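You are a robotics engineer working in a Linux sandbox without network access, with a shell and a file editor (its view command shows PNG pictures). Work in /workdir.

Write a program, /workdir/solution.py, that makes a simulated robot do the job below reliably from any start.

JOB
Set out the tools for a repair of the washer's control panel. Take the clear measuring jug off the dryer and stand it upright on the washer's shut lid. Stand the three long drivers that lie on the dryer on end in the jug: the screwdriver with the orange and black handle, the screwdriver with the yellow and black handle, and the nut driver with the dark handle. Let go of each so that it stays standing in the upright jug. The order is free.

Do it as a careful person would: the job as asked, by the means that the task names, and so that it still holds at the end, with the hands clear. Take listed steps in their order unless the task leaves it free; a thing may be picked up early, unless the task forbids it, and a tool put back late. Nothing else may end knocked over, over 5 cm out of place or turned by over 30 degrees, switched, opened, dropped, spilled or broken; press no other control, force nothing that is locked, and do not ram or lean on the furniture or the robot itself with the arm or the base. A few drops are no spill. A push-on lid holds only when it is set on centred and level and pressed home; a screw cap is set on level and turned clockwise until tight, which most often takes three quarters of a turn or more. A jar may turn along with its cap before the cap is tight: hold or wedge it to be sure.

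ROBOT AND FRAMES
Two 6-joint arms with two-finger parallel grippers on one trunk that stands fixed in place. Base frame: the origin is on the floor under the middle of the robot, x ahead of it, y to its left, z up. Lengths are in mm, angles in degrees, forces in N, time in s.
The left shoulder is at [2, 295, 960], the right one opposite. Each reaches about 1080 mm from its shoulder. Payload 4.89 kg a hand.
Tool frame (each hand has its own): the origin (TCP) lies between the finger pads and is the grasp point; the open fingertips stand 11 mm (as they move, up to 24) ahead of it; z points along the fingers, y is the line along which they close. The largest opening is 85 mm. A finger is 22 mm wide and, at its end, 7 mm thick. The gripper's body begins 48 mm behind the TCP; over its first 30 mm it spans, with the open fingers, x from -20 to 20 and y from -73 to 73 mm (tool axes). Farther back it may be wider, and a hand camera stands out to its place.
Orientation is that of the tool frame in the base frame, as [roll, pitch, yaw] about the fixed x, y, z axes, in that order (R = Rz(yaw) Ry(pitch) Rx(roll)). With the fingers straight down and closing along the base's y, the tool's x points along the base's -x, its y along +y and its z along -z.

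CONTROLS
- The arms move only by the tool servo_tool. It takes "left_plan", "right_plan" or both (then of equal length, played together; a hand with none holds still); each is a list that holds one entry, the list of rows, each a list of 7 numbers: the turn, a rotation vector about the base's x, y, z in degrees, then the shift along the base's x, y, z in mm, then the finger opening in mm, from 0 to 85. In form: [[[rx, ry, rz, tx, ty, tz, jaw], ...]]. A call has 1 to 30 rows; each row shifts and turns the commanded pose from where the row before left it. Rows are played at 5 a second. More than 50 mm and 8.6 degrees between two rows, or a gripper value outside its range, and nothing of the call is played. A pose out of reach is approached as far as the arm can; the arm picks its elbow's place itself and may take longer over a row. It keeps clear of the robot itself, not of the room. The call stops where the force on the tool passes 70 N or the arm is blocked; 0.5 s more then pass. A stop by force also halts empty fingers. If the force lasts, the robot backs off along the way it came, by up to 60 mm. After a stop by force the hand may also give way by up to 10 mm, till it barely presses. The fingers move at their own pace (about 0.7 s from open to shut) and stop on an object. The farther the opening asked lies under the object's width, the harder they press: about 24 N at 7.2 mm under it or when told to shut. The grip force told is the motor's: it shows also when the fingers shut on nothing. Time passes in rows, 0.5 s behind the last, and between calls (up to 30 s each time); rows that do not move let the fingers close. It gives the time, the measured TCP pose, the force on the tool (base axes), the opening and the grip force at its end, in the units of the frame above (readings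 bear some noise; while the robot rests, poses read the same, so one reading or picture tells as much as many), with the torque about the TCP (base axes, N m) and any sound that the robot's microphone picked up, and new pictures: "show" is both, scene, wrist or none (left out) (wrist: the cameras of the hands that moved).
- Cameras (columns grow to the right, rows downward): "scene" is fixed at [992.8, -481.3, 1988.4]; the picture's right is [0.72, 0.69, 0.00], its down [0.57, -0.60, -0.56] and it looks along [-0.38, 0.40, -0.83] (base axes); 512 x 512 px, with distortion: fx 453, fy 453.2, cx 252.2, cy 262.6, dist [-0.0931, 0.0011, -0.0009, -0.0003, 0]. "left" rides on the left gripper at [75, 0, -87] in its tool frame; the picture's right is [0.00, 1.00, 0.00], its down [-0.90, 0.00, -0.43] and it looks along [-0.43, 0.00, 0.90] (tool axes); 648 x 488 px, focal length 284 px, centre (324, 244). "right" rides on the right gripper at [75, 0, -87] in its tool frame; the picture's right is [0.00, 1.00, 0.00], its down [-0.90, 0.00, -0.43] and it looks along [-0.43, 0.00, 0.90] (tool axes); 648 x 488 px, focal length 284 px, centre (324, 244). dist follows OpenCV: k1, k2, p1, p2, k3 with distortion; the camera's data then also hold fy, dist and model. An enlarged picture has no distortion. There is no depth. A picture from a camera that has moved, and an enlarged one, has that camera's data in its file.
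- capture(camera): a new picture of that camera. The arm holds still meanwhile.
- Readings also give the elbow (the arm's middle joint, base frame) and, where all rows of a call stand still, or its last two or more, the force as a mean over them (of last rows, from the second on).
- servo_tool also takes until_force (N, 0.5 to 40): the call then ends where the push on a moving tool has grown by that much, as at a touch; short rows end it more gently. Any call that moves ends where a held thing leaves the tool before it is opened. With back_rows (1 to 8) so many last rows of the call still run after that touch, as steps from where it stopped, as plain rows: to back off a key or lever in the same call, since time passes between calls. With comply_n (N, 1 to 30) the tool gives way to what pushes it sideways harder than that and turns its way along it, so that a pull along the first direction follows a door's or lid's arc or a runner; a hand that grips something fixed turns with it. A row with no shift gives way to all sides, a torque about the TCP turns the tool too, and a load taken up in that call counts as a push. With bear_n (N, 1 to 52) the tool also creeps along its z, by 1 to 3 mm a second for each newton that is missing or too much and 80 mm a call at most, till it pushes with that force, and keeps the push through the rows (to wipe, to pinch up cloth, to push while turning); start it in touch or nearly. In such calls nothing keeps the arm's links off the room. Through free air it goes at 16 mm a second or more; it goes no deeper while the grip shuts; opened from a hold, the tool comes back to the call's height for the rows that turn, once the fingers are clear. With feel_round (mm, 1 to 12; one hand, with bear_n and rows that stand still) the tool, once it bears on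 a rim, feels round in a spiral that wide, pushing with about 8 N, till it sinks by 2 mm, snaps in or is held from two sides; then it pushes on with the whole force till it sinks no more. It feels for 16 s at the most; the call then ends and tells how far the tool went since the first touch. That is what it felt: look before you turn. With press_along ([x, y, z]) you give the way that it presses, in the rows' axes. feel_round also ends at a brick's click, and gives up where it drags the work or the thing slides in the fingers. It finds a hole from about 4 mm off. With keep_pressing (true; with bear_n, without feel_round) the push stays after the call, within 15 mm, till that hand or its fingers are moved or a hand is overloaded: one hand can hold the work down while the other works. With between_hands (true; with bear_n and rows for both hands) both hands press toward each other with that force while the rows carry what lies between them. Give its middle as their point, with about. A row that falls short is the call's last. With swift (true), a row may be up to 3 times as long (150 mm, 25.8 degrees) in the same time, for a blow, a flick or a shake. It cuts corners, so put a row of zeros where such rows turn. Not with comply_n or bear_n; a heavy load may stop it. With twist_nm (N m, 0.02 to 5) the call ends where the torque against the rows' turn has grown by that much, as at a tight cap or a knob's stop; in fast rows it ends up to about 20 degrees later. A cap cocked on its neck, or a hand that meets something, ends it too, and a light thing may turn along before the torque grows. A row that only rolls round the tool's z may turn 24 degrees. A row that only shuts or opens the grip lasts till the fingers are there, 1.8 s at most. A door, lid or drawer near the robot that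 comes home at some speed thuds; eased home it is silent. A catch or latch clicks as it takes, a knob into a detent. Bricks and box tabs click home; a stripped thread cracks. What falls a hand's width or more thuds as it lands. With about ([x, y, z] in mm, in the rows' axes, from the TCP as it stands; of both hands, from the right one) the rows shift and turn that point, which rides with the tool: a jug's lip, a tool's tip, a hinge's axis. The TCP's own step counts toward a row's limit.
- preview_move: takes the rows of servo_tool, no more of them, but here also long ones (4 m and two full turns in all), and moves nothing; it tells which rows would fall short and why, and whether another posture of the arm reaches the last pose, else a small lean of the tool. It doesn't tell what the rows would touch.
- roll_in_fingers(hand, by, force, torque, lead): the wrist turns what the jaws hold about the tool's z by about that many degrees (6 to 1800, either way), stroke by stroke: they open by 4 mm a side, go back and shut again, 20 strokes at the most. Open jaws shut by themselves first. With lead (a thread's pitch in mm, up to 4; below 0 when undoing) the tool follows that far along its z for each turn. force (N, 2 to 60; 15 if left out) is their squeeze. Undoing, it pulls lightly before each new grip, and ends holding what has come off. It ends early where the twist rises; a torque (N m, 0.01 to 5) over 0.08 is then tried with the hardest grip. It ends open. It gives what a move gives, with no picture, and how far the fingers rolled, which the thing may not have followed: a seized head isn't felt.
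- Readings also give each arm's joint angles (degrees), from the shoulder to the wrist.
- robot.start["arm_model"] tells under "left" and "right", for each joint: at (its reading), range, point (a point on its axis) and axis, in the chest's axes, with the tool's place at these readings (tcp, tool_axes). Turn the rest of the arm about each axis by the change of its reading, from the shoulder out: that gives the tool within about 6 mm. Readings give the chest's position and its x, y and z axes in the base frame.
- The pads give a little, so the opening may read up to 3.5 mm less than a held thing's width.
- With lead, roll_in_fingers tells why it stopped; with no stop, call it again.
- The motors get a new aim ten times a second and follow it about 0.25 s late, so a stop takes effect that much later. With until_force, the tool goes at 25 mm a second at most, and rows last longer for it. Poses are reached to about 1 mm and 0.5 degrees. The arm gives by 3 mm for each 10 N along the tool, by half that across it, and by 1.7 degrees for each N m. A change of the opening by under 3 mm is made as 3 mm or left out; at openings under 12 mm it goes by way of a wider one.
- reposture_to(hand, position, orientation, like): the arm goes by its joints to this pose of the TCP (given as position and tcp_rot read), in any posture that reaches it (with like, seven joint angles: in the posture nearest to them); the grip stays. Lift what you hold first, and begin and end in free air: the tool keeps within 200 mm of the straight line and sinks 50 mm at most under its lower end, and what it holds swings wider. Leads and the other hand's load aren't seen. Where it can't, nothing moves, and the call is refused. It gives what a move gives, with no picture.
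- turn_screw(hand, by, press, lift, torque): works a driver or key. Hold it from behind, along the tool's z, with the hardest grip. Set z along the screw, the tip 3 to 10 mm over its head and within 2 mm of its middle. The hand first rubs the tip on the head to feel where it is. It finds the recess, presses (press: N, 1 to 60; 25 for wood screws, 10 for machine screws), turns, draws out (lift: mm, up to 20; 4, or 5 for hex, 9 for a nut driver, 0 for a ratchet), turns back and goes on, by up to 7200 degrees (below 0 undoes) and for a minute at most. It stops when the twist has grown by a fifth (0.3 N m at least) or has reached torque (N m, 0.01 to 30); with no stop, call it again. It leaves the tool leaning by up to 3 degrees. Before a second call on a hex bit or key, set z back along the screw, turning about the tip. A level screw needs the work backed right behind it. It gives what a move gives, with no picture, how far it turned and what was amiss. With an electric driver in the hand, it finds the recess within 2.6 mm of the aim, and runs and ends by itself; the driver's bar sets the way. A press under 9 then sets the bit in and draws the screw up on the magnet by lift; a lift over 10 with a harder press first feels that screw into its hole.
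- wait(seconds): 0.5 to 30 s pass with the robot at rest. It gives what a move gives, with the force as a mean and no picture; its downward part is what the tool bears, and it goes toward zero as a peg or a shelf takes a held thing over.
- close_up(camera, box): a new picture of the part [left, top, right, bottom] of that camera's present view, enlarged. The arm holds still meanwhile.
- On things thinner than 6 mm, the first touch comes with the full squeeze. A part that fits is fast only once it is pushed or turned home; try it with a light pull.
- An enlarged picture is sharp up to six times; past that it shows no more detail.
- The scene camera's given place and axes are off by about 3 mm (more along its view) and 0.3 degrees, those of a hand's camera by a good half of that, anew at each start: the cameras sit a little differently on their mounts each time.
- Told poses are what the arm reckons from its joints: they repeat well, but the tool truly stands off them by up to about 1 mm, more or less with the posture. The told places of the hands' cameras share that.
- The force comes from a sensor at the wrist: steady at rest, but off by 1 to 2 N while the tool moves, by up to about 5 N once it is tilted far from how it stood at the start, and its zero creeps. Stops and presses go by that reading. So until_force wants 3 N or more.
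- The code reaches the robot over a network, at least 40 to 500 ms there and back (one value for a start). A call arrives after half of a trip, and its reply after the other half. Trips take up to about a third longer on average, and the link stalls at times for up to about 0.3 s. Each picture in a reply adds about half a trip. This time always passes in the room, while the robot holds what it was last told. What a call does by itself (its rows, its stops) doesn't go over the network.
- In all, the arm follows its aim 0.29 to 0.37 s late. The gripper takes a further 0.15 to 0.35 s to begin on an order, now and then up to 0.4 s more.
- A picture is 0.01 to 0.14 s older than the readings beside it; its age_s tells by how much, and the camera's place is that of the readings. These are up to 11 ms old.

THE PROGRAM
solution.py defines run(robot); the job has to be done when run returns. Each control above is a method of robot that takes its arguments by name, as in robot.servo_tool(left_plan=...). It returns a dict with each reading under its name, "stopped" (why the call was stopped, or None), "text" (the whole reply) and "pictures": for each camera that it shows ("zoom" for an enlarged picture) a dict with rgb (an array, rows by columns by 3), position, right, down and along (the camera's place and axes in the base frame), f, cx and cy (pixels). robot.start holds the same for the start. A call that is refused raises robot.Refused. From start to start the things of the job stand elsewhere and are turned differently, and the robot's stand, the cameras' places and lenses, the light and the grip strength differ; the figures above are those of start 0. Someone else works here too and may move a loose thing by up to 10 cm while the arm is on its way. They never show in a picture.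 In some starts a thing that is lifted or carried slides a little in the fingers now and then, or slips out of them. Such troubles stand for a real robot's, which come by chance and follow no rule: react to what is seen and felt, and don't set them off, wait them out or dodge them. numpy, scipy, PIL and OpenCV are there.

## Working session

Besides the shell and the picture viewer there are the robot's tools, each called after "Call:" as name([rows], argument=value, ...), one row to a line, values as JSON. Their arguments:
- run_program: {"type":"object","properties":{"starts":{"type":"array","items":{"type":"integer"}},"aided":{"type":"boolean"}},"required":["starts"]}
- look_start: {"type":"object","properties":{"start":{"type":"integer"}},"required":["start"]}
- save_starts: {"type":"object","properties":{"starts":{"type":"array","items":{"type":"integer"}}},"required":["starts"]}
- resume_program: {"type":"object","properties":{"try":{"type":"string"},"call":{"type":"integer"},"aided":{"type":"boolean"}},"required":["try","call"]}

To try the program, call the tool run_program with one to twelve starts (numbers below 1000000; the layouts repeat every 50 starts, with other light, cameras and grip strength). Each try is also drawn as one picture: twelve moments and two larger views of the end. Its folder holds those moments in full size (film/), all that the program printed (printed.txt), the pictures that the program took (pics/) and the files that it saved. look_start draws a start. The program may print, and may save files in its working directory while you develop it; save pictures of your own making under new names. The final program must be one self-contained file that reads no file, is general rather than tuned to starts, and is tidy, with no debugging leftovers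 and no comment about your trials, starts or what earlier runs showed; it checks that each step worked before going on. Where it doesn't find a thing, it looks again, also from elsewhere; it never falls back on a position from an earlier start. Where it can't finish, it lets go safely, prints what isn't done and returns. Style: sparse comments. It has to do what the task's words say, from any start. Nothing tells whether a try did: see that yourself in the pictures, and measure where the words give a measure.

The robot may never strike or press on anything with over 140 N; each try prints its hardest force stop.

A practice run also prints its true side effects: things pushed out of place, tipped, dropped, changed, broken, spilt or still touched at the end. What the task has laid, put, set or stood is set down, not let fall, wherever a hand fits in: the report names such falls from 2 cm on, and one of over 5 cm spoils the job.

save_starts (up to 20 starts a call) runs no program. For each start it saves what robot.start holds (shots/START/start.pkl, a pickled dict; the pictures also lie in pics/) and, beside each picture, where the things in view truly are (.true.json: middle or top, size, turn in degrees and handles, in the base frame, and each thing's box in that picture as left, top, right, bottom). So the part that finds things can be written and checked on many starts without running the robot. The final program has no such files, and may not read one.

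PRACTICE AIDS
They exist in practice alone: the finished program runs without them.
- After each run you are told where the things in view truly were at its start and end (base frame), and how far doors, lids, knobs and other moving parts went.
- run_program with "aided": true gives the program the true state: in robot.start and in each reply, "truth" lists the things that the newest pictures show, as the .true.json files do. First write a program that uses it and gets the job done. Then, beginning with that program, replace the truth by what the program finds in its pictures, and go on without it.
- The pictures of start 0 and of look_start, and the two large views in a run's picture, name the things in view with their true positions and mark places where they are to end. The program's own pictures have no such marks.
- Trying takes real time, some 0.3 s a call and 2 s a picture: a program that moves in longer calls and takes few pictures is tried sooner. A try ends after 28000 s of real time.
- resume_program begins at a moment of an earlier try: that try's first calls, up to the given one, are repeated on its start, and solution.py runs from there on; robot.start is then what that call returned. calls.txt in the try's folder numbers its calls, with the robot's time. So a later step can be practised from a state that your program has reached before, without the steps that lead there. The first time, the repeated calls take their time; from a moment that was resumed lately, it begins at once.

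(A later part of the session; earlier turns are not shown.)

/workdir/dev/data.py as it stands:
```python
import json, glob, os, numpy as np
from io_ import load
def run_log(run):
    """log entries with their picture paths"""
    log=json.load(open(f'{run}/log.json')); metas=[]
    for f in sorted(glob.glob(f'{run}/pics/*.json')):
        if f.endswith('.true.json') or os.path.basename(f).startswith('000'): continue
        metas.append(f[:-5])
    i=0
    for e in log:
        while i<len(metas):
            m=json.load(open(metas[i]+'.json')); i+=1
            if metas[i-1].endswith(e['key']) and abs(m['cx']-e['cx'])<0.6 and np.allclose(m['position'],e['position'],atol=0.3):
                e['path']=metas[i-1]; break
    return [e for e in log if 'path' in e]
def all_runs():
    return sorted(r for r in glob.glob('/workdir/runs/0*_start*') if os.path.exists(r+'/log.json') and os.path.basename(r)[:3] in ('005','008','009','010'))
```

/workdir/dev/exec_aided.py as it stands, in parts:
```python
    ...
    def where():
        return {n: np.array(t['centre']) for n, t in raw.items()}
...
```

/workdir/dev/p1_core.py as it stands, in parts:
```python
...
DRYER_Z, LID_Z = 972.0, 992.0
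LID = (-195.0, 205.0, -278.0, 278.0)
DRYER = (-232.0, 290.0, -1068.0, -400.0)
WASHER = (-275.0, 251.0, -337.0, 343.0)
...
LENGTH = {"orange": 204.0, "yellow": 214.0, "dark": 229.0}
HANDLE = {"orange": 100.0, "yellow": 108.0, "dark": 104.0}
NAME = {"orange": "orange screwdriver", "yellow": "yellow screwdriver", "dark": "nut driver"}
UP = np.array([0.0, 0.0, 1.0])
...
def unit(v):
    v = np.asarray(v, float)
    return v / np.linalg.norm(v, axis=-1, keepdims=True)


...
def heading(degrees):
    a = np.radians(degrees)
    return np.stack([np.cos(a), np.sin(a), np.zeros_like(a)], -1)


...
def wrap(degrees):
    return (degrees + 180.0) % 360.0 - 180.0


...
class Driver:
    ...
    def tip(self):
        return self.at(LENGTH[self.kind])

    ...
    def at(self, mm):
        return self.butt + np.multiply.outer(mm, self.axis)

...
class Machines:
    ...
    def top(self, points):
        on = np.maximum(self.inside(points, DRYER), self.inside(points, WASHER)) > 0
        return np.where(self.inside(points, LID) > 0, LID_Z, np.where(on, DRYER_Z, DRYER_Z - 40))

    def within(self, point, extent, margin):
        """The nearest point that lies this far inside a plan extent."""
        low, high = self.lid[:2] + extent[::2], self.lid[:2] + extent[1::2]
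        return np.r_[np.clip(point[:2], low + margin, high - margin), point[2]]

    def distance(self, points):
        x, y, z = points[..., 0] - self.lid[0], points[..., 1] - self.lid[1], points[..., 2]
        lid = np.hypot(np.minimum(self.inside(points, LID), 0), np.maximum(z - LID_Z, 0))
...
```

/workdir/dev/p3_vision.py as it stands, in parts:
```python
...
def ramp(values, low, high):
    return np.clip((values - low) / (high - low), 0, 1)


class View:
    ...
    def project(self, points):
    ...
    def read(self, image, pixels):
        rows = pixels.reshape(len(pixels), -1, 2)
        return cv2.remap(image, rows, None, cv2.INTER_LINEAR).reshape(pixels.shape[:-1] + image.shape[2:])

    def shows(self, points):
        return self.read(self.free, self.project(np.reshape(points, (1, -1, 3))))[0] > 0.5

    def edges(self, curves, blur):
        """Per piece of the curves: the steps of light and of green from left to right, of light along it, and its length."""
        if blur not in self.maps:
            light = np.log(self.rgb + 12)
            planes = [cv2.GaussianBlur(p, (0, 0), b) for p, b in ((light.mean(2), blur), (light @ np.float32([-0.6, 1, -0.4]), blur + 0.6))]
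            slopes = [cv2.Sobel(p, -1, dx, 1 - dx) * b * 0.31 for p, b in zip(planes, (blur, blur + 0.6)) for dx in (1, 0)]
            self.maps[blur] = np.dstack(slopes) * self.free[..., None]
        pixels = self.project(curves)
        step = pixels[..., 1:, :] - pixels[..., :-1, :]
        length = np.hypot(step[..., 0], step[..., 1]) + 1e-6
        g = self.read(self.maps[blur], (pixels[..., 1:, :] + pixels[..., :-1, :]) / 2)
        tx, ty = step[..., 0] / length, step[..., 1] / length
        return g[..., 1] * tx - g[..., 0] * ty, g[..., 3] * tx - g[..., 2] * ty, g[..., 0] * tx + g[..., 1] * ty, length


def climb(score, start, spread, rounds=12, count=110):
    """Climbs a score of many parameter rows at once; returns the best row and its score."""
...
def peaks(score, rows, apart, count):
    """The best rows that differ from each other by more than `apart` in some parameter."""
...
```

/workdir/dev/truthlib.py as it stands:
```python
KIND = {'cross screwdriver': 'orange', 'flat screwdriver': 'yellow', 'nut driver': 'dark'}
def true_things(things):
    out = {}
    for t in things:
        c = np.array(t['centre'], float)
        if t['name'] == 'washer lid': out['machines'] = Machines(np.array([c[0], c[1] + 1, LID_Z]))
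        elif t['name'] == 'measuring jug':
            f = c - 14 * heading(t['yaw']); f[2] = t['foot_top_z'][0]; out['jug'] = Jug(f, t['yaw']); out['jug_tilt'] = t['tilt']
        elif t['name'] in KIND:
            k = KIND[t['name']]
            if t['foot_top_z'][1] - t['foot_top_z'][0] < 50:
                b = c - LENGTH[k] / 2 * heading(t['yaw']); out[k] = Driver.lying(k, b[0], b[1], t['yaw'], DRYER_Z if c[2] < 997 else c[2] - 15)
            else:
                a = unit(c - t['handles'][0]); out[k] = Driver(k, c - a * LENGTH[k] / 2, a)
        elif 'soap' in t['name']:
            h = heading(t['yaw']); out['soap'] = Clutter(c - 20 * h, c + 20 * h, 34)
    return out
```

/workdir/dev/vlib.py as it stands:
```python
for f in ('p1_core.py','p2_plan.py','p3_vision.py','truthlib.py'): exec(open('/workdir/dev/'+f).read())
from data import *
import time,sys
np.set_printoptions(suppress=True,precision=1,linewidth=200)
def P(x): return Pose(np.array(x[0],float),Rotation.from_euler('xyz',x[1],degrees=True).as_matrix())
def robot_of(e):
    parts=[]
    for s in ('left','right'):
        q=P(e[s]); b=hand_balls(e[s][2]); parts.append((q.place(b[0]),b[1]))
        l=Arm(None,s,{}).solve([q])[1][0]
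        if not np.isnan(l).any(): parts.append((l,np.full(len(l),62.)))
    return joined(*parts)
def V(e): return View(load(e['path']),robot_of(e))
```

```bash
cd /workdir/dev && python3 - <<'EOF'
s=open('p3_vision.py').read()
s=s.replace('''    def edges(self, curves, blur):''','''    def paints(self, machines):
        """Maps of orange, of yellow, of black and of log light, measured against the white tops."""
        if "paints" not in self.maps:
            tops = machines.spots(20)
            tops = tops[self.shows(tops)]
            white = np.median(self.read(self.rgb, self.project(tops[None]))[0], 0) if len(tops) > 30 else \\
                np.full(3, np.percentile(self.rgb, 85))
            r, g, b = np.moveaxis((self.rgb + 1) / np.float32(white + 1), -1, 0)
            vivid, hue = ramp((r - b) / r, 0.18, 0.5) * ramp(r, 0.35, 0.6), (g - b) / (np.abs(r - b) + 0.01)
            light = np.maximum(r, g)
            self.maps["paints"] = np.dstack([vivid * ramp(np.abs(hue - 0.32), 0.22, 0.1), vivid * ramp(np.abs(hue - 0.74), 0.24, 0.12),
                                             ramp(light, 0.66, 0.36), np.log(light + 0.05)]).astype(np.float32)
        return self.maps["paints"]

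    def edges(self, curves, blur):''')
s+='''

def driver_fit(view, machines, kind, butts, axes):
    """How well drivers at these places match a view: the handle's outline, its colour bands, the shaft and the tip."""
    size, length = HANDLE[kind], LENGTH[kind]
    paint, paints = ("orange", "yellow", "dark").index(kind), view.paints(machines)
    butts, axes = np.float32(butts)[:, None], np.float32(axes)[:, None]

    def station(mm):
        points = butts + np.float32(mm)[:, None] * axes
        ray = unit(points - np.float32(view.eye))
        across = unit(np.cross(axes, ray))
        return points, np.cross(ray, across), across

    def look(points):
        pixels = view.project(points)
        return view.read(paints, pixels), view.read(view.free, pixels)

    share = np.array([0.21, 0.3, 0.39, 0.48, 0.57, 0.66, 0.73, 0.86, 0.92])
    radius = np.interp(share, (0.15, 0.5, 0.62, 0.72, 0.79, 0.86, 0.93), (16.2, 16, 15, 13.2, 11.8, 12.6, 13))
    rim = [(10, 10, 6, a, paint) for a in (110, 140, 180, -140, -110)] + [(size - 7, 7, 6, a, paint) for a in (-50, 50)]
    rim += [(s * size, r, 0, a, paint if s > 0.8 else 2) for s, r in zip(share, radius) for a in (-90, 90)]
    mm, ball, disc, angle, channel = np.array(rim).T
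    points, along, across = station(mm)
    out = np.cos(np.radians(angle))[:, None] * along + np.sin(np.radians(angle))[:, None] * across
    points = points + ball[:, None] * out + disc[:, None] * unit(out - (out * axes).sum(-1, keepdims=True) * axes + 1e-6)
    seen, free = look(points[:, :, None] + out[:, :, None] * np.array([-4.5, -1.4, 1.4, 4.0])[:, None])
    own = np.take_along_axis(seen, channel.astype(int)[None, :, None, None], -1)[..., 0]
    inside = own[..., :2].mean(-1) - (seen[..., 0, :2].sum(-1) if paint == 2 else 0)
    outline = (inside - 0.8 * own[..., 2:].mean(-1) - 0.15) * np.where(channel == 2, free.min(-1), 1)
    weight = np.where((mm < 0.2 * size) | (mm > 0.8 * size), 1.6, 1.0)
    total = (outline * weight).sum(1) / weight.sum()

    if paint < 2:
        points, along, across = station([0.15 * size + d for d in (-5, -1.6, 1.6, 5)] + [0.79 * size - d for d in (-5, -1.6, 1.6, 5)])
        front = np.cross(axes, across)
        sides = 0.7 * front[:, :, None] + 0.7 * across[:, :, None] * np.array([-1, 1])[:, None]
        seen, _ = look(points[:, :, None] + np.repeat([16, 12], 4)[:, None, None] * sides)
        total = 0.75 * total + 0.25 * ((seen[..., paint] - seen[..., 2]).mean(-1) * np.tile([1, 1, -1, -1], 2)).mean(1)

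    mm = np.r_[np.linspace(size + 8, length - 14, 9), length - 7, length - 2, length + 3, length + 8]
    radius = np.where(mm > length - 20, 6.5, 3.8) if paint == 2 else np.full(len(mm), 3.0)
    points, _, across = station(mm)
    offsets = np.c_[np.outer(radius, [-0.6, 0, 0.6]), -radius - 2.6, radius + 2.6]
    seen, free = look(points[:, :, None] + offsets[..., None] * across[:, :, None])
    core, beside = seen[..., :3, 3], seen[..., 3:, 3]
    ridge = np.maximum(beside.min(-1) - core.min(-1), 0.6 * (core.max(-1) - beside.max(-1)))
    ridge = np.tanh(np.maximum(ridge, 0) / 0.3) * free.min(-1)
    return 0.65 * total + 0.35 * ridge @ np.r_[np.ones(11), -1, -1] / 11


def driver_from(kind, row):
    """A driver from the middle of its handle and the direction of its axis."""
    axis = unit(row[3:])
    return Driver(kind, row[:3] - 50 * axis, axis)


def resting(kind, machines, rows):
    """Butts and axes of lying drivers, from the handle's x, y, the yaw, and what is added to the height and the slope."""
    middle, along = np.c_[rows[:, :2], 0 * rows[:, 0]], heading(rows[:, 2])
    mm = np.array([-20, 0, 20, 60, 90, 120, LENGTH[kind] - 52])
    tops = machines.top(middle[:, None] + mm[:, None] * along[:, None])
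    middle[:, 2] = np.maximum(tops[:, :3].max(1), DRYER_Z) + 15 + rows[:, 3]
    slope = np.maximum(((tops[:, 3:] + (7 if kind == "dark" else 4) - middle[:, 2:]) / mm[3:]).max(1), -0.06)
    axes = unit(along + np.outer(slope + rows[:, 4], UP))
    return middle - 50 * axes, axes


def find_lying(views, machines, kind, near=None, reach=130.0):
    """Places where this driver may lie on the machines, best first, with how well each fits."""
    def score(rows):
        rows = np.c_[rows, np.zeros((len(rows), 5 - rows.shape[1]))]
        butts, axes = resting(kind, machines, rows)
        fits = [driver_fit(v, machines, kind, butts, axes) for v in views]
        return 0.5 * (np.max(fits, 0) + np.mean(fits, 0)) - 0.1 * np.tanh((rows[:, 3] / 9) ** 2) - 0.1 * np.tanh((rows[:, 4] / 0.12) ** 2)

    spots = machines.spots(7, 45) + 15 * UP
    if near is not None:
        spots = spots[np.hypot(*(spots - near)[:, :2].T) < reach]
    likely = np.zeros(len(spots))
    for view in views if len(spots) else []:
        ring = spots[:, None] + np.r_[7 * heading(np.arange(0, 360, 90.0)), 40 * heading(np.arange(0, 360, 30.0))]
        pixels = view.project(ring)
        black = view.read(view.paints(machines), pixels)[..., 2]
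        likely = np.maximum(likely, (black * view.read(view.free, pixels))[:, :4].mean(1) * (1.15 - black[:, 4:].mean(1)))
    spots = spots[np.argsort(-likely)[:min(220, (likely > 0.2).sum())]]
    if not len(spots):
        return []
    rows = np.c_[np.repeat(spots[:, :2], 30, 0), np.tile(np.arange(0, 360, 12.0), len(spots))]
    fits = [climb(score, np.r_[s, 0, 0], (4, 4, 5, 1.5, 0.02), 9, 63) for s in peaks(score, rows, (30, 30, 40), 4)]
    return [(Driver(kind, *[a[0] for a in resting(kind, machines, row[None])]), fit) for row, fit in sorted(fits, key=lambda o: -o[1])]
'''
open('p3_vision.py','w').write(s)
s=open('p1_core.py').read()
s=s.replace('''        on = np.maximum(self.inside(points, DRYER), self.inside(points, WASHER)) > 0
        return np.where(self.inside(points, LID) > 0, LID_Z, np.where(on, DRYER_Z, DRYER_Z - 40))
''','''        on = np.maximum(self.inside(points, DRYER), self.inside(points, WASHER)) > 0
        return np.where(self.inside(points, LID) > 0, LID_Z, np.where(on, DRYER_Z, DRYER_Z - 40))

    def spots(self, step, beyond=0.0):
        """A grid of points on both tops, reaching this far beyond their edges."""
        x, y = np.meshgrid(np.arange(WASHER[0] - beyond, DRYER[1], step), np.arange(DRYER[2] - beyond, WASHER[3] + beyond, step))
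        points = self.lid + np.c_[x.ravel(), y.ravel(), 0 * x.ravel()]
        points[:, 2] = np.maximum(self.top(points), DRYER_Z)
        return points[np.maximum(self.inside(points, DRYER), self.inside(points, WASHER)) > -beyond]
''')
s=s.replace('HANDLE = {"orange": 100.0, "yellow": 108.0, "dark": 104.0}','HANDLE = {"orange": 100.0, "yellow": 107.0, "dark": 105.0}')
s=s.replace('''    v = np.asarray(v, float)
    return v / np.linalg.norm(v, axis=-1, keepdims=True)''','''    v = np.asarray(v) * 1.0
    return v / np.sqrt(np.einsum("...i,...i", v, v))[..., None]''')
open('p1_core.py','w').write(s)
EOF
cat > t15.py <<'EOF'
from vlib import *
S={}
for run in all_runs():
    n=0
    for e in run_log(run):
        if e['cam']=='scene' or e['key']=='zoom': continue
        tag=e['tag'].split('_')[0]
        if tag not in ('overview','back','pre','at','lost','shifted'): continue
        if tag=='overview':
            n+=1
            if n>3: continue
        T=true_things(e['truth']); v=V(e); M=T['machines']
        for k in LENGTH:
            if '_' in e['tag'] and not e['tag'].endswith(k): continue
            D=T[k]; lying=abs(D.axis[2])<0.3
            vis=v.shows(D.at(np.linspace(0,100,6))).mean() if lying else -1
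            t=time.time()
            r=find_lying([v],M,k,D.at(50)+[20,10,0] if '_' in e['tag'] else None)
            if not r: r=[(Driver(k,np.zeros(3),UP),0.0)]
            F,f=r[0]; d=F.at(50)-D.at(50)
            S.setdefault((tag,k),[]).append((run[-7:],vis,d@heading(D.yaw),d@heading(D.yaw+90),d[2],wrap(F.yaw-D.yaw),np.degrees(F.axis[2]-D.axis[2]),f,time.time()-t))
for k,v in sorted(S.items()):
    a=np.array([x[1:] for x in v]); ok=(np.hypot(a[:,1],a[:,2])<12)&(abs(a[:,4])<8)
    print(k,len(v),'ok',ok.sum(),'mean',a[ok,1:6].mean(0),'sd',a[ok,1:6].std(0),'max',abs(a[ok,1:6]).max(0),'fit %.2f %.2f'%(a[ok,6].min(),np.median(a[ok,6])),'t %.2f'%a[:,7].mean(),'absent max %.2f'%a[a[:,0]<=0,6].max(initial=0))
    b=' | '.join('%s v%.1f d%.0f y%.0f f%.2f'%(x[0][-3:],x[1],np.hypot(x[2],x[3]),x[5],x[7]) for x,o in zip(v,ok) if not o and (x[1]>0.6 or x[7]>0.35))
    if b: print('     bad:',b)
EOF
time python3 t15.py
```

```text
('at', 'dark') 11 ok 11 mean [ 0.1 -0.1 -0.2 -0.7  0.7] sd [2.9 1.4 0.7 1.  1.5] max [4.6 2.3 1.9 2.5 3.1] fit 0.51 0.58 t 0.20 absent max 0.00
('at', 'orange') 21 ok 21 mean [-0.8 -0.4 -1.2 -0.   0.2] sd [2.3 1.  1.1 0.6 0.8] max [6.3 3.8 3.2 1.2 2. ] fit 0.54 0.76 t 0.20 absent max 0.00
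('at', 'yellow') 15 ok 15 mean [-0.3 -0.3 -1.2 -0.1  0.6] sd [1.4 0.9 1.4 0.8 1.1] max [3.6 1.6 3.1 1.8 2.2] fit 0.51 0.78 t 0.20 absent max 0.00
('back', 'dark') 18 ok 1 mean [ 3.7  1.6  0.5 -1.1  0.9] sd [0. 0. 0. 0. 0.] max [3.7 1.6 0.5 1.1 0.9] fit 0.63 0.63 t 0.21 absent max 0.48
     bad: rt1 v0.8 d680 y50 f0.48 | rt2 v0.7 d357 y159 f0.44 | rt3 v0.0 d345 y108 f0.41 | rt4 v0.0 d465 y-166 f0.46 | rt5 v0.0 d595 y93 f0.45 | t10 v0.7 d382 y-47 f0.45 | t11 v0.0 d446 y103 f0.46 | t12 v0.8 d517 y-73 f0.45 | t13 v0.0 d694 y-160 f0.45 | t14 v0.3 d605 y17 f0.45 | t15 v0.0 d404 y99 f0.46 | t16 v0.0 d686 y152 f0.47 | t17 v0.0 d550 y-79 f0.48 | rt6 v0.0 d733 y51 f0.46 | rt7 v0.0 d600 y73 f0.47 | rt8 v0.0 d662 y72 f0.46 | rt9 v0.0 d319 y-87 f0.43
('back', 'orange') 18 ok 16 mean [ 0.1 -0.7  0.4 -0.6  0.2] sd [2.  1.6 0.8 0.9 1.1] max [4.3 3.4 2.6 2.3 2.1] fit 0.57 0.69 t 0.24 absent max 0.30
     bad: t13 v0.8 d62 y174 f0.34
('back', 'yellow') 18 ok 5 mean [-2.4 -0.1 -0.6 -0.8  1.4] sd [2.5 0.9 1.4 0.7 1.1] max [5.9 1.2 2.8 1.7 3.2] fit 0.49 0.72 t 0.23 absent max 0.45
     bad: rt0 v1.0 d6 y-180 f0.39 | rt2 v0.0 d151 y63 f0.35 | t16 v0.0 d92 y-180 f0.45 | rt6 v0.0 d299 y-53 f0.42 | rt7 v0.0 d202 y-97 f0.41 | rt8 v0.0 d346 y104 f0.39
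('lost', 'dark') 15 ok 7 mean [ 5.9 -0.1 -1.   0.4  1.6] sd [3.3 5.8 1.4 1.2 1.2] max [11.5 11.8  3.   3.   3.2] fit 0.53 0.70 t 0.21 absent max 0.00
     bad: rt4 v1.0 d13 y3 f0.52 | rt4 v1.0 d13 y5 f0.53 | rt4 v1.0 d13 y3 f0.54 | rt4 v1.0 d17 y-2 f0.50 | t12 v1.0 d13 y3 f0.64 | t13 v1.0 d23 y-7 f0.48 | t13 v1.0 d26 y-6 f0.48 | t16 v1.0 d340 y-104 f0.35
('lost', 'orange') 15 ok 7 mean [ 2.7 -0.1  0.1 -0.1  0. ] sd [4.4 3.1 0.3 1.4 0.7] max [7.2 5.3 0.7 1.9 1.3] fit 0.46 0.60 t 0.24 absent max 0.43
     bad: rt3 v-1.0 d344 y-86 f0.41 | rt4 v-1.0 d442 y-51 f0.43 | rt4 v-1.0 d444 y-54 f0.40 | rt5 v1.0 d457 y155 f0.36 | t12 v-1.0 d574 y-31 f0.41 | t13 v-1.0 d476 y-5 f0.41
('lost', 'yellow') 15 ok 11 mean [ 2.1  0.3  0.  -0.6  0.5] sd [4.9 3.3 1.  1.1 1. ] max [10.6  6.3  2.7  3.1  3.2] fit 0.47 0.63 t 0.23 absent max 0.33
     bad: rt3 v1.0 d96 y-6 f0.41 | rt3 v1.0 d114 y-58 f0.40 | rt6 v1.0 d242 y174 f0.38
('overview', 'dark') 52 ok 36 mean [ 0.4 -1.2  0.4  0.1  1.1] sd [2.  1.7 1.  0.9 1. ] max [4.9 4.5 2.1 1.9 2.9] fit 0.46 0.67 t 0.21 absent max 0.48
     bad: rt0 v-1.0 d165 y72 f0.46 | rt1 v-1.0 d197 y125 f0.45 | rt2 v1.0 d313 y-39 f0.48 | rt2 v-1.0 d314 y79 f0.44 | t10 v-1.0 d330 y-39 f0.46 | t11 v-1.0 d312 y-154 f0.45 | t13 v1.0 d610 y-160 f0.47 | t13 v1.0 d586 y-160 f0.46 | t13 v1.0 d585 y-160 f0.48 | t14 v-1.0 d225 y123 f0.44 | t15 v-1.0 d326 y147 f0.48 | rt6 v1.0 d679 y51 f0.44 | rt6 v1.0 d715 y53 f0.47 | rt6 v1.0 d734 y52 f0.47 | rt7 v-1.0 d219 y136 f0.44 | rt8 v-1.0 d299 y-49 f0.47
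('overview', 'orange') 52 ok 26 mean [-0.4 -0.6  0.3 -0.4  0.1] sd [2.  2.3 0.8 1.  0.8] max [5.6 5.4 2.  2.5 2.1] fit 0.51 0.63 t 0.24 absent max 0.48
     bad: rt0 v-1.0 d567 y49 f0.40 | rt0 v-1.0 d289 y-176 f0.35 | rt1 v-1.0 d568 y102 f0.38 | rt2 v-1.0 d385 y35 f0.38 | rt5 v-1.0 d602 y161 f0.40 | t10 v-1.0 d470 y-146 f0.46 | t12 v-1.0 d754 y67 f0.36 | t12 v-1.0 d585 y-32 f0.37 | t13 v-1.0 d463 y-4 f0.38 | t14 v-1.0 d280 y-3 f0.35 | t15 v-1.0 d682 y-6 f0.41 | t16 v-1.0 d836 y97 f0.41 | rt6 v-1.0 d590 y106 f0.48 | rt7 v-1.0 d708 y179 f0.42 | rt8 v-1.0 d840 y-82 f0.39 | rt8 v-1.0 d945 y164 f0.39
('overview', 'yellow') 52 ok 43 mean [-0.8 -0.3 -0.2 -0.6  0.6] sd [2.7 1.9 0.8 1.2 0.7] max [7.2 5.3 2.  2.7 2.3] fit 0.51 0.65 t 0.23 absent max 0.39
     bad: rt2 v-1.0 d994 y48 f0.39 | rt8 v-1.0 d978 y63 f0.37
('pre', 'dark') 20 ok 19 mean [-0.5 -0.4 -0.1 -0.4  2.2] sd [2.5 1.7 1.2 1.1 1.5] max [8.8 3.5 3.4 2.6 4.7] fit 0.47 0.64 t 0.18 absent max 0.00
     bad: rt5 v1.0 d16 y-1 f0.60
('pre', 'orange') 36 ok 36 mean [ 1.  -0.7 -0.1  0.  -0.1] sd [1.4 1.1 1.1 0.5 0.5] max [4.5 3.4 2.7 1.2 1.1] fit 0.60 0.78 t 0.19 absent max 0.00
('pre', 'yellow') 27 ok 27 mean [ 0.1 -0.2 -0.8 -0.1 -0.1] sd [1.9 1.4 1.2 0.8 1.1] max [5.1 3.7 3.3 2.4 4.2] fit 0.59 0.75 t 0.19 absent max 0.00
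('shifted', 'orange') 9 ok 9 mean [-0.6 -1.  -1.3 -0.3  0.6] sd [1.8 1.1 1.1 0.5 0.7] max [3.5 3.3 2.7 1.2 1.8] fit 0.72 0.79 t 0.18 absent max 0.00
('shifted', 'yellow') 4 ok 4 mean [-0.8  0.9 -1.9 -0.7  0.5] sd [1.3 0.7 1.  0.3 1.2] max [2.2 1.9 3.5 1.  2.3] fit 0.66 0.74 t 0.20 absent max 0.00
real	1m30.123s
user	1m31.887s
sys	0m1.413s
```

```bash
cd /workdir/dev && cat > t16.py <<'EOF'
from vlib import *
ims=[]
def draw(im,v,D,col):
    for s in np.linspace(0,LENGTH[D.kind],30):
        u=v.project(D.at(s)); cv2.circle(im,tuple(int(round(x)) for x in u),2 if s<HANDLE[D.kind] else 1,col,-1)
for run,tag,cam,n in (('008_start13','overview','right',0),('008_start6','overview','right',0),('005_start2','overview','right',1)):
    e=[e for e in run_log('/workdir/runs/'+run) if e['tag']==tag and e['cam']==cam][n]
    T=true_things(e['truth']); v=V(e); im=v.rgb.astype(np.uint8)
    for k,col in zip(LENGTH,((255,0,0),(0,200,0),(0,80,255))):
        r=find_lying([v],T['machines'],k); print(k,[round(x[1],2) for x in r], driver_fit(v,T['machines'],k,T[k].butt[None],T[k].axis[None]))
        for x in r[:2]: draw(im,v,x[0],col)
    ims.append(np.hstack([im,(v.paints(None)[...,:3]*255*v.free[...,None]).astype(np.uint8)]))
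cv2.imwrite('/tmp/a.png',np.vstack(ims)[...,::-1])
EOF
python3 t16.py
```

```text
orange [0.65, 0.45, 0.31, 0.3] [0.4]
yellow [0.73, 0.38, 0.34, 0.27] [0.7]
dark [0.47, 0.46, 0.45, 0.38] [0.3]
orange [0.62, 0.36, 0.35, 0.33] [0.5]
yellow [0.78, 0.37, 0.35, 0.34] [0.7]
dark [0.44, 0.44, 0.42, 0.41] [0.5]
orange [0.38, 0.32, 0.32, 0.27] [-0.]
yellow [0.69, 0.39, 0.37, 0.34] [0.3]
dark [0.67, 0.45, 0.43, 0.34] [0.3]
```

View /tmp/a.png

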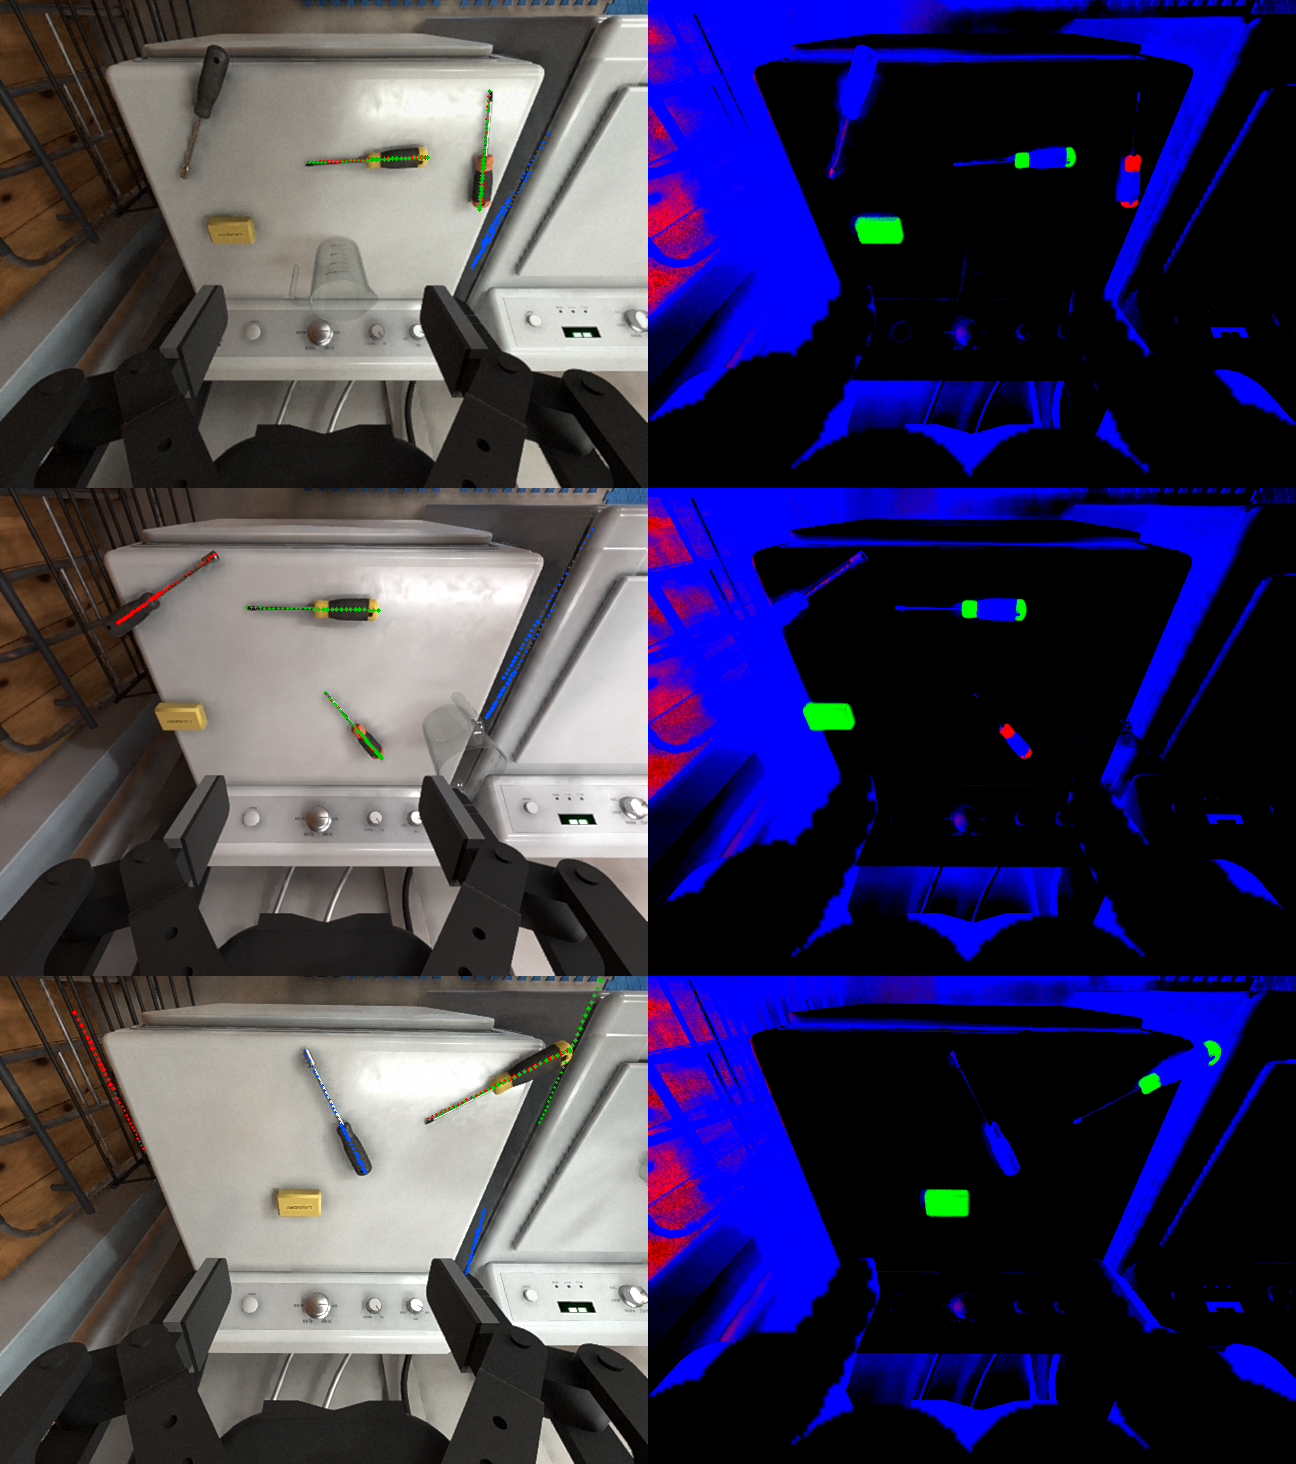

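```bash
cd /workdir/dev && python3 - <<'EOF'
s=open('p3_vision.py').read()
old=s[s.index("    own = np.take_along_axis"):s.index("    weight = np.where((mm")]
new='''    step = 0.5 * np.tanh(np.abs(seen[..., 2, 3] - seen[..., 1, 3]) / 0.25) + 0.5 * np.tanh(np.abs(seen[..., 3, 3] - seen[..., 0, 3]) / 0.4)
    black = (seen[..., :2, 2].mean(-1) * (0.2 + step) - 0.25 - seen[..., 0, :2].sum(-1)) * free.min(-1)
    outline = np.where(channel == 2, black, 1.4 * seen[..., :2, paint].mean(-1) - seen[..., 2:, paint].mean(-1) - 0.3)
'''
s=s.replace(old,new)
old=s[s.index("def driver_from"):s.index("def resting")]
s=s.replace(old,'')
s=s.replace('''    axes = unit(along + np.outer(slope + rows[:, 4], UP))
    return middle - 50 * axes, axes''','''    axes = unit(along + np.outer(slope + rows[:, 4], UP))
    return middle - 50 * axes, axes


def borne(machines, butts, axes):
    """From 0 to 1: whether something lies under the driver on both sides of its centre of mass."""
    points = butts[:, None] + np.array([10, 35, 60, 80, 55, 80, 130, 190])[:, None] * axes[:, None]
    inside = np.maximum(machines.inside(points, DRYER), machines.inside(points, WASHER))
    return ramp(np.minimum(inside[:, :4].max(1), inside[:, 4:].max(1)), -16, -4)''')
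s=s.replace('''        return 0.5 * (np.max(fits, 0) + np.mean(fits, 0)) - 0.1 * np.tanh((rows[:, 3] / 9) ** 2) - 0.1 * np.tanh((rows[:, 4] / 0.12) ** 2)''','''        unusual = 0.1 * np.tanh((rows[:, 3:] / [9, 0.12]) ** 2).sum(1) + 0.4 * (1 - borne(machines, butts, axes))
        return 0.5 * (np.max(fits, 0) + np.mean(fits, 0)) - unusual''')
old=s[s.index("    likely = np.zeros"):s.index("    if not len(spots):\n        return []")]
new='''    likely = np.zeros(len(spots))
    for view in views if len(spots) else []:
        pixels = view.project(spots[:, None, None] + np.array([6, 40])[:, None, None] * heading(np.arange(0, 360, 22.5)))
        seen = view.read(view.paints(machines), pixels)
        black = (seen[:, 0, :, 2] * view.read(view.free, pixels[:, 0])).mean(1)
        around = 1 - seen[:, 1, :, 2].mean(1) if kind == "dark" else seen[:, 1, :, list(LENGTH).index(kind)].max(1)
        likely = np.maximum(likely, black * (0.15 + around))
    likely *= ramp(np.maximum(machines.inside(spots, DRYER), machines.inside(spots, WASHER)), -60, 0)
    spots = spots[np.argsort(-likely)[:min(160, (likely > 0.15).sum())]]
'''
s=s.replace(old,new)
open('p3_vision.py','w').write(s)
EOF
time python3 t15.py | cut -c1-300
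```

```text
('at', 'dark') 11 ok 10 mean [ 1.  -0.2 -0.2 -0.6  0.8] sd [2.  1.4 1.1 0.8 1.3] max [4.9 2.3 1.7 2.3 2.6] fit 0.70 0.78 t 0.15 absent max 0.00
     bad: rt6 v1.0 d18 y1 f0.69
('at', 'orange') 21 ok 21 mean [-0.4 -0.4 -1.1 -0.1  0.5] sd [2.1 0.7 1.3 0.6 0.8] max [4.5 2.1 3.1 1.1 2.1] fit 0.62 0.87 t 0.14 absent max 0.00
('at', 'yellow') 15 ok 15 mean [-0.3 -0.3 -1.  -0.1  0.4] sd [1.6 0.9 1.2 0.8 0.9] max [4.1 1.8 3.  1.8 2.2] fit 0.64 0.87 t 0.13 absent max 0.00
('back', 'dark') 18 ok 2 mean [ 2.7  0.7  0.4 -0.5  0.7] sd [0.7 0.8 0.  0.5 0.1] max [3.4 1.6 0.4 1.  0.7] fit 0.45 0.58 t 0.17 absent max 0.52
     bad: rt1 v0.8 d5 y178 f0.47 | rt2 v0.7 d396 y158 f0.43 | rt3 v0.0 d634 y97 f0.48 | rt4 v0.0 d514 y-152 f0.41 | rt5 v0.0 d464 y-168 f0.44 | t10 v0.7 d431 y-33 f0.48 | t11 v0.0 d429 y99 f0.37 | t13 v0.0 d360 y-144 f0.48 | t14 v0.3 d147 y-153 f0.38 | t15 v0.0 d350 y-3 f0.48 | t16 v0.0 d248 y-12 f0
('back', 'orange') 18 ok 17 mean [-0.4 -0.6 -0.1 -0.5  0.3] sd [2.3 1.6 1.5 1.  1.3] max [4.6 3.7 4.  2.3 3.8] fit 0.35 0.79 t 0.18 absent max 0.24
('back', 'yellow') 18 ok 6 mean [-2.4  0.5 -1.  -0.4  1.5] sd [2.4 1.6 1.2 1.1 1. ] max [6.  3.7 3.2 1.8 3.2] fit 0.50 0.75 t 0.14 absent max 0.49
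     bad: rt1 v0.0 d265 y-73 f0.36 | rt2 v0.0 d192 y-34 f0.39 | rt3 v0.0 d299 y-81 f0.44 | t16 v0.0 d94 y-180 f0.49 | rt7 v0.0 d205 y-97 f0.37 | rt8 v0.0 d347 y104 f0.43
('lost', 'dark') 15 ok 9 mean [ 2.8 -1.3 -0.6  1.3  0.5] sd [5.5 5.2 1.1 1.5 1.8] max [9.9 9.5 2.3 3.9 3.8] fit 0.72 0.76 t 0.16 absent max 0.00
     bad: rt4 v1.0 d18 y6 f0.62 | rt4 v1.0 d134 y-72 f0.49 | rt4 v1.0 d365 y-84 f0.50 | rt4 v1.0 d368 y-84 f0.49 | rt4 v1.0 d18 y-2 f0.54 | t16 v1.0 d614 y-18 f0.42
('lost', 'orange') 15 ok 8 mean [ 2.4 -0.8 -0.   0.1 -0.1] sd [5.1 3.3 0.7 1.3 0.7] max [9.5 5.8 1.2 1.8 1.3] fit 0.43 0.62 t 0.19 absent max 0.44
     bad: rt3 v-1.0 d126 y74 f0.44 | t12 v-1.0 d141 y-56 f0.41
('lost', 'yellow') 15 ok 12 mean [ 2.9  0.5 -0.3 -0.7  0.5] sd [5.1 3.3 1.1 1.2 0.9] max [10.7  5.5  2.8  3.4  2.8] fit 0.31 0.64 t 0.18 absent max 0.35
     bad: rt3 v1.0 d109 y-58 f0.39 | rt4 v-1.0 d151 y-39 f0.35 | t16 v1.0 d13 y-1 f0.44
('overview', 'dark') 52 ok 39 mean [ 0.3 -1.1 -0.3 -0.1  1.8] sd [1.9 1.6 1.2 0.9 0.9] max [4.8 4.2 2.8 2.3 3.6] fit 0.63 0.78 t 0.17 absent max 0.78
     bad: rt0 v-1.0 d160 y72 f0.54 | rt1 v-1.0 d181 y-32 f0.41 | rt2 v1.0 d410 y155 f0.73 | rt2 v-1.0 d933 y-85 f0.77 | t10 v-1.0 d927 y127 f0.74 | t11 v1.0 d378 y-76 f0.52 | t11 v-1.0 d978 y-148 f0.69 | t14 v-1.0 d853 y-45 f0.61 | t15 v-1.0 d1020 y129 f0.65 | rt7 v1.0 d12 y1 f0.63 | rt7 v-1.0 d908 
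('overview', 'orange') 52 ok 26 mean [-0.5 -0.8 -0.  -0.4  0.2] sd [2.2 1.7 1.  1.2 0.8] max [6.  4.8 2.1 2.6 1.9] fit 0.56 0.75 t 0.19 absent max 0.46
     bad: rt0 v-1.0 d906 y179 f0.38 | rt0 v-1.0 d896 y175 f0.42 | rt1 v-1.0 d900 y18 f0.35 | rt1 v-1.0 d903 y20 f0.35 | rt2 v-1.0 d1015 y87 f0.40 | rt2 v-1.0 d1011 y80 f0.37 | rt4 v-1.0 d1007 y78 f0.39 | rt5 v-1.0 d1044 y74 f0.46 | t10 v-1.0 d1005 y81 f0.39 | t10 v-1.0 d1008 y89 f0.35 | t11 v-1.0 d9
('overview', 'yellow') 52 ok 43 mean [-1.2 -0.4 -0.8 -0.6  0.8] sd [2.8 1.8 1.  1.4 0.8] max [6.4 5.1 2.7 3.1 2.7] fit 0.56 0.76 t 0.16 absent max 0.36
     bad: rt2 v-1.0 d987 y-124 f0.36
('pre', 'dark') 20 ok 19 mean [ 0.6 -0.4 -0.5 -0.2  1.8] sd [1.8 1.6 1.1 0.9 2. ] max [4.6 3.3 3.  2.7 4.9] fit 0.67 0.78 t 0.14 absent max 0.00
     bad: rt5 v1.0 d12 y-1 f0.67
('pre', 'orange') 36 ok 36 mean [ 1.3 -0.6 -0.5  0.  -0. ] sd [1.8 1.1 1.1 0.5 0.6] max [5.4 4.1 3.2 1.3 1.4] fit 0.78 0.86 t 0.10 absent max 0.00
('pre', 'yellow') 27 ok 27 mean [ 0.2 -0.3 -0.7  0.1 -0.1] sd [1.9 1.4 1.3 0.8 1.1] max [5.  4.1 3.7 2.4 4. ] fit 0.65 0.82 t 0.11 absent max 0.00
('shifted', 'orange') 9 ok 9 mean [-0.5 -1.1 -0.9 -0.6  0.8] sd [1.9 1.3 0.9 0.4 0.7] max [2.9 3.6 2.4 1.2 2.1] fit 0.80 0.88 t 0.10 absent max 0.00
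('shifted', 'yellow') 4 ok 4 mean [-1.   1.  -2.9 -0.7  1.3] sd [1.5 0.8 0.4 0.2 1.3] max [2.6 2.  3.5 0.9 3.3] fit 0.80 0.83 t 0.11 absent max 0.00
real	1m4.429s
user	1m5.557s
sys	0m1.028s
```

```bash
cd /workdir/dev && cat > t16.py <<'EOF'
from vlib import *
ims=[]
def draw(im,v,D,col):
    for s in np.linspace(0,LENGTH[D.kind],30):
        u=v.project(D.at(s)); cv2.circle(im,tuple(int(round(x)) for x in u),2 if s<HANDLE[D.kind] else 1,col,-1)
for run,tag,cam,n in (('005_start2','overview','right',1),('008_start10','overview','right',2),('008_start11','overview','right',0),('008_start6','at_dark','right',0),('005_start5','pre_dark','right',0),('008_start7','overview','right',1)):
    e=[e for e in run_log('/workdir/runs/'+run) if e['tag']==tag and e['cam']==cam][n]
    T=true_things(e['truth']); v=V(e); im=v.rgb.astype(np.uint8)
    for k,col in zip(LENGTH,((255,0,0),(0,200,0),(0,160,255))):
        if k!='dark': continue
        r=find_lying([v],T['machines'],k); print(k,[round(x[1],2) for x in r], driver_fit(v,T['machines'],k,T[k].butt[None],T[k].axis[None]))
        for x,c in zip(r[:2],(col,(255,0,255))): draw(im,v,x[0],c)
    ims.append(im)
cv2.imwrite('/tmp/a.png',np.vstack([np.hstack(ims[i:i+2]) for i in (0,2,4)])[...,::-1])
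EOF
python3 t16.py
```

```text
dark [0.77, 0.7, 0.69, 0.44] [0.3]
dark [0.74, 0.69, 0.61, 0.54] [0.]
dark [0.74, 0.54, 0.53, 0.41] [0.6]
dark [0.69, 0.62, 0.48, 0.37] [0.7]
dark [0.67, 0.39, 0.39, 0.35] [0.7]
dark [0.86, 0.57, 0.56, 0.46] [0.8]
```

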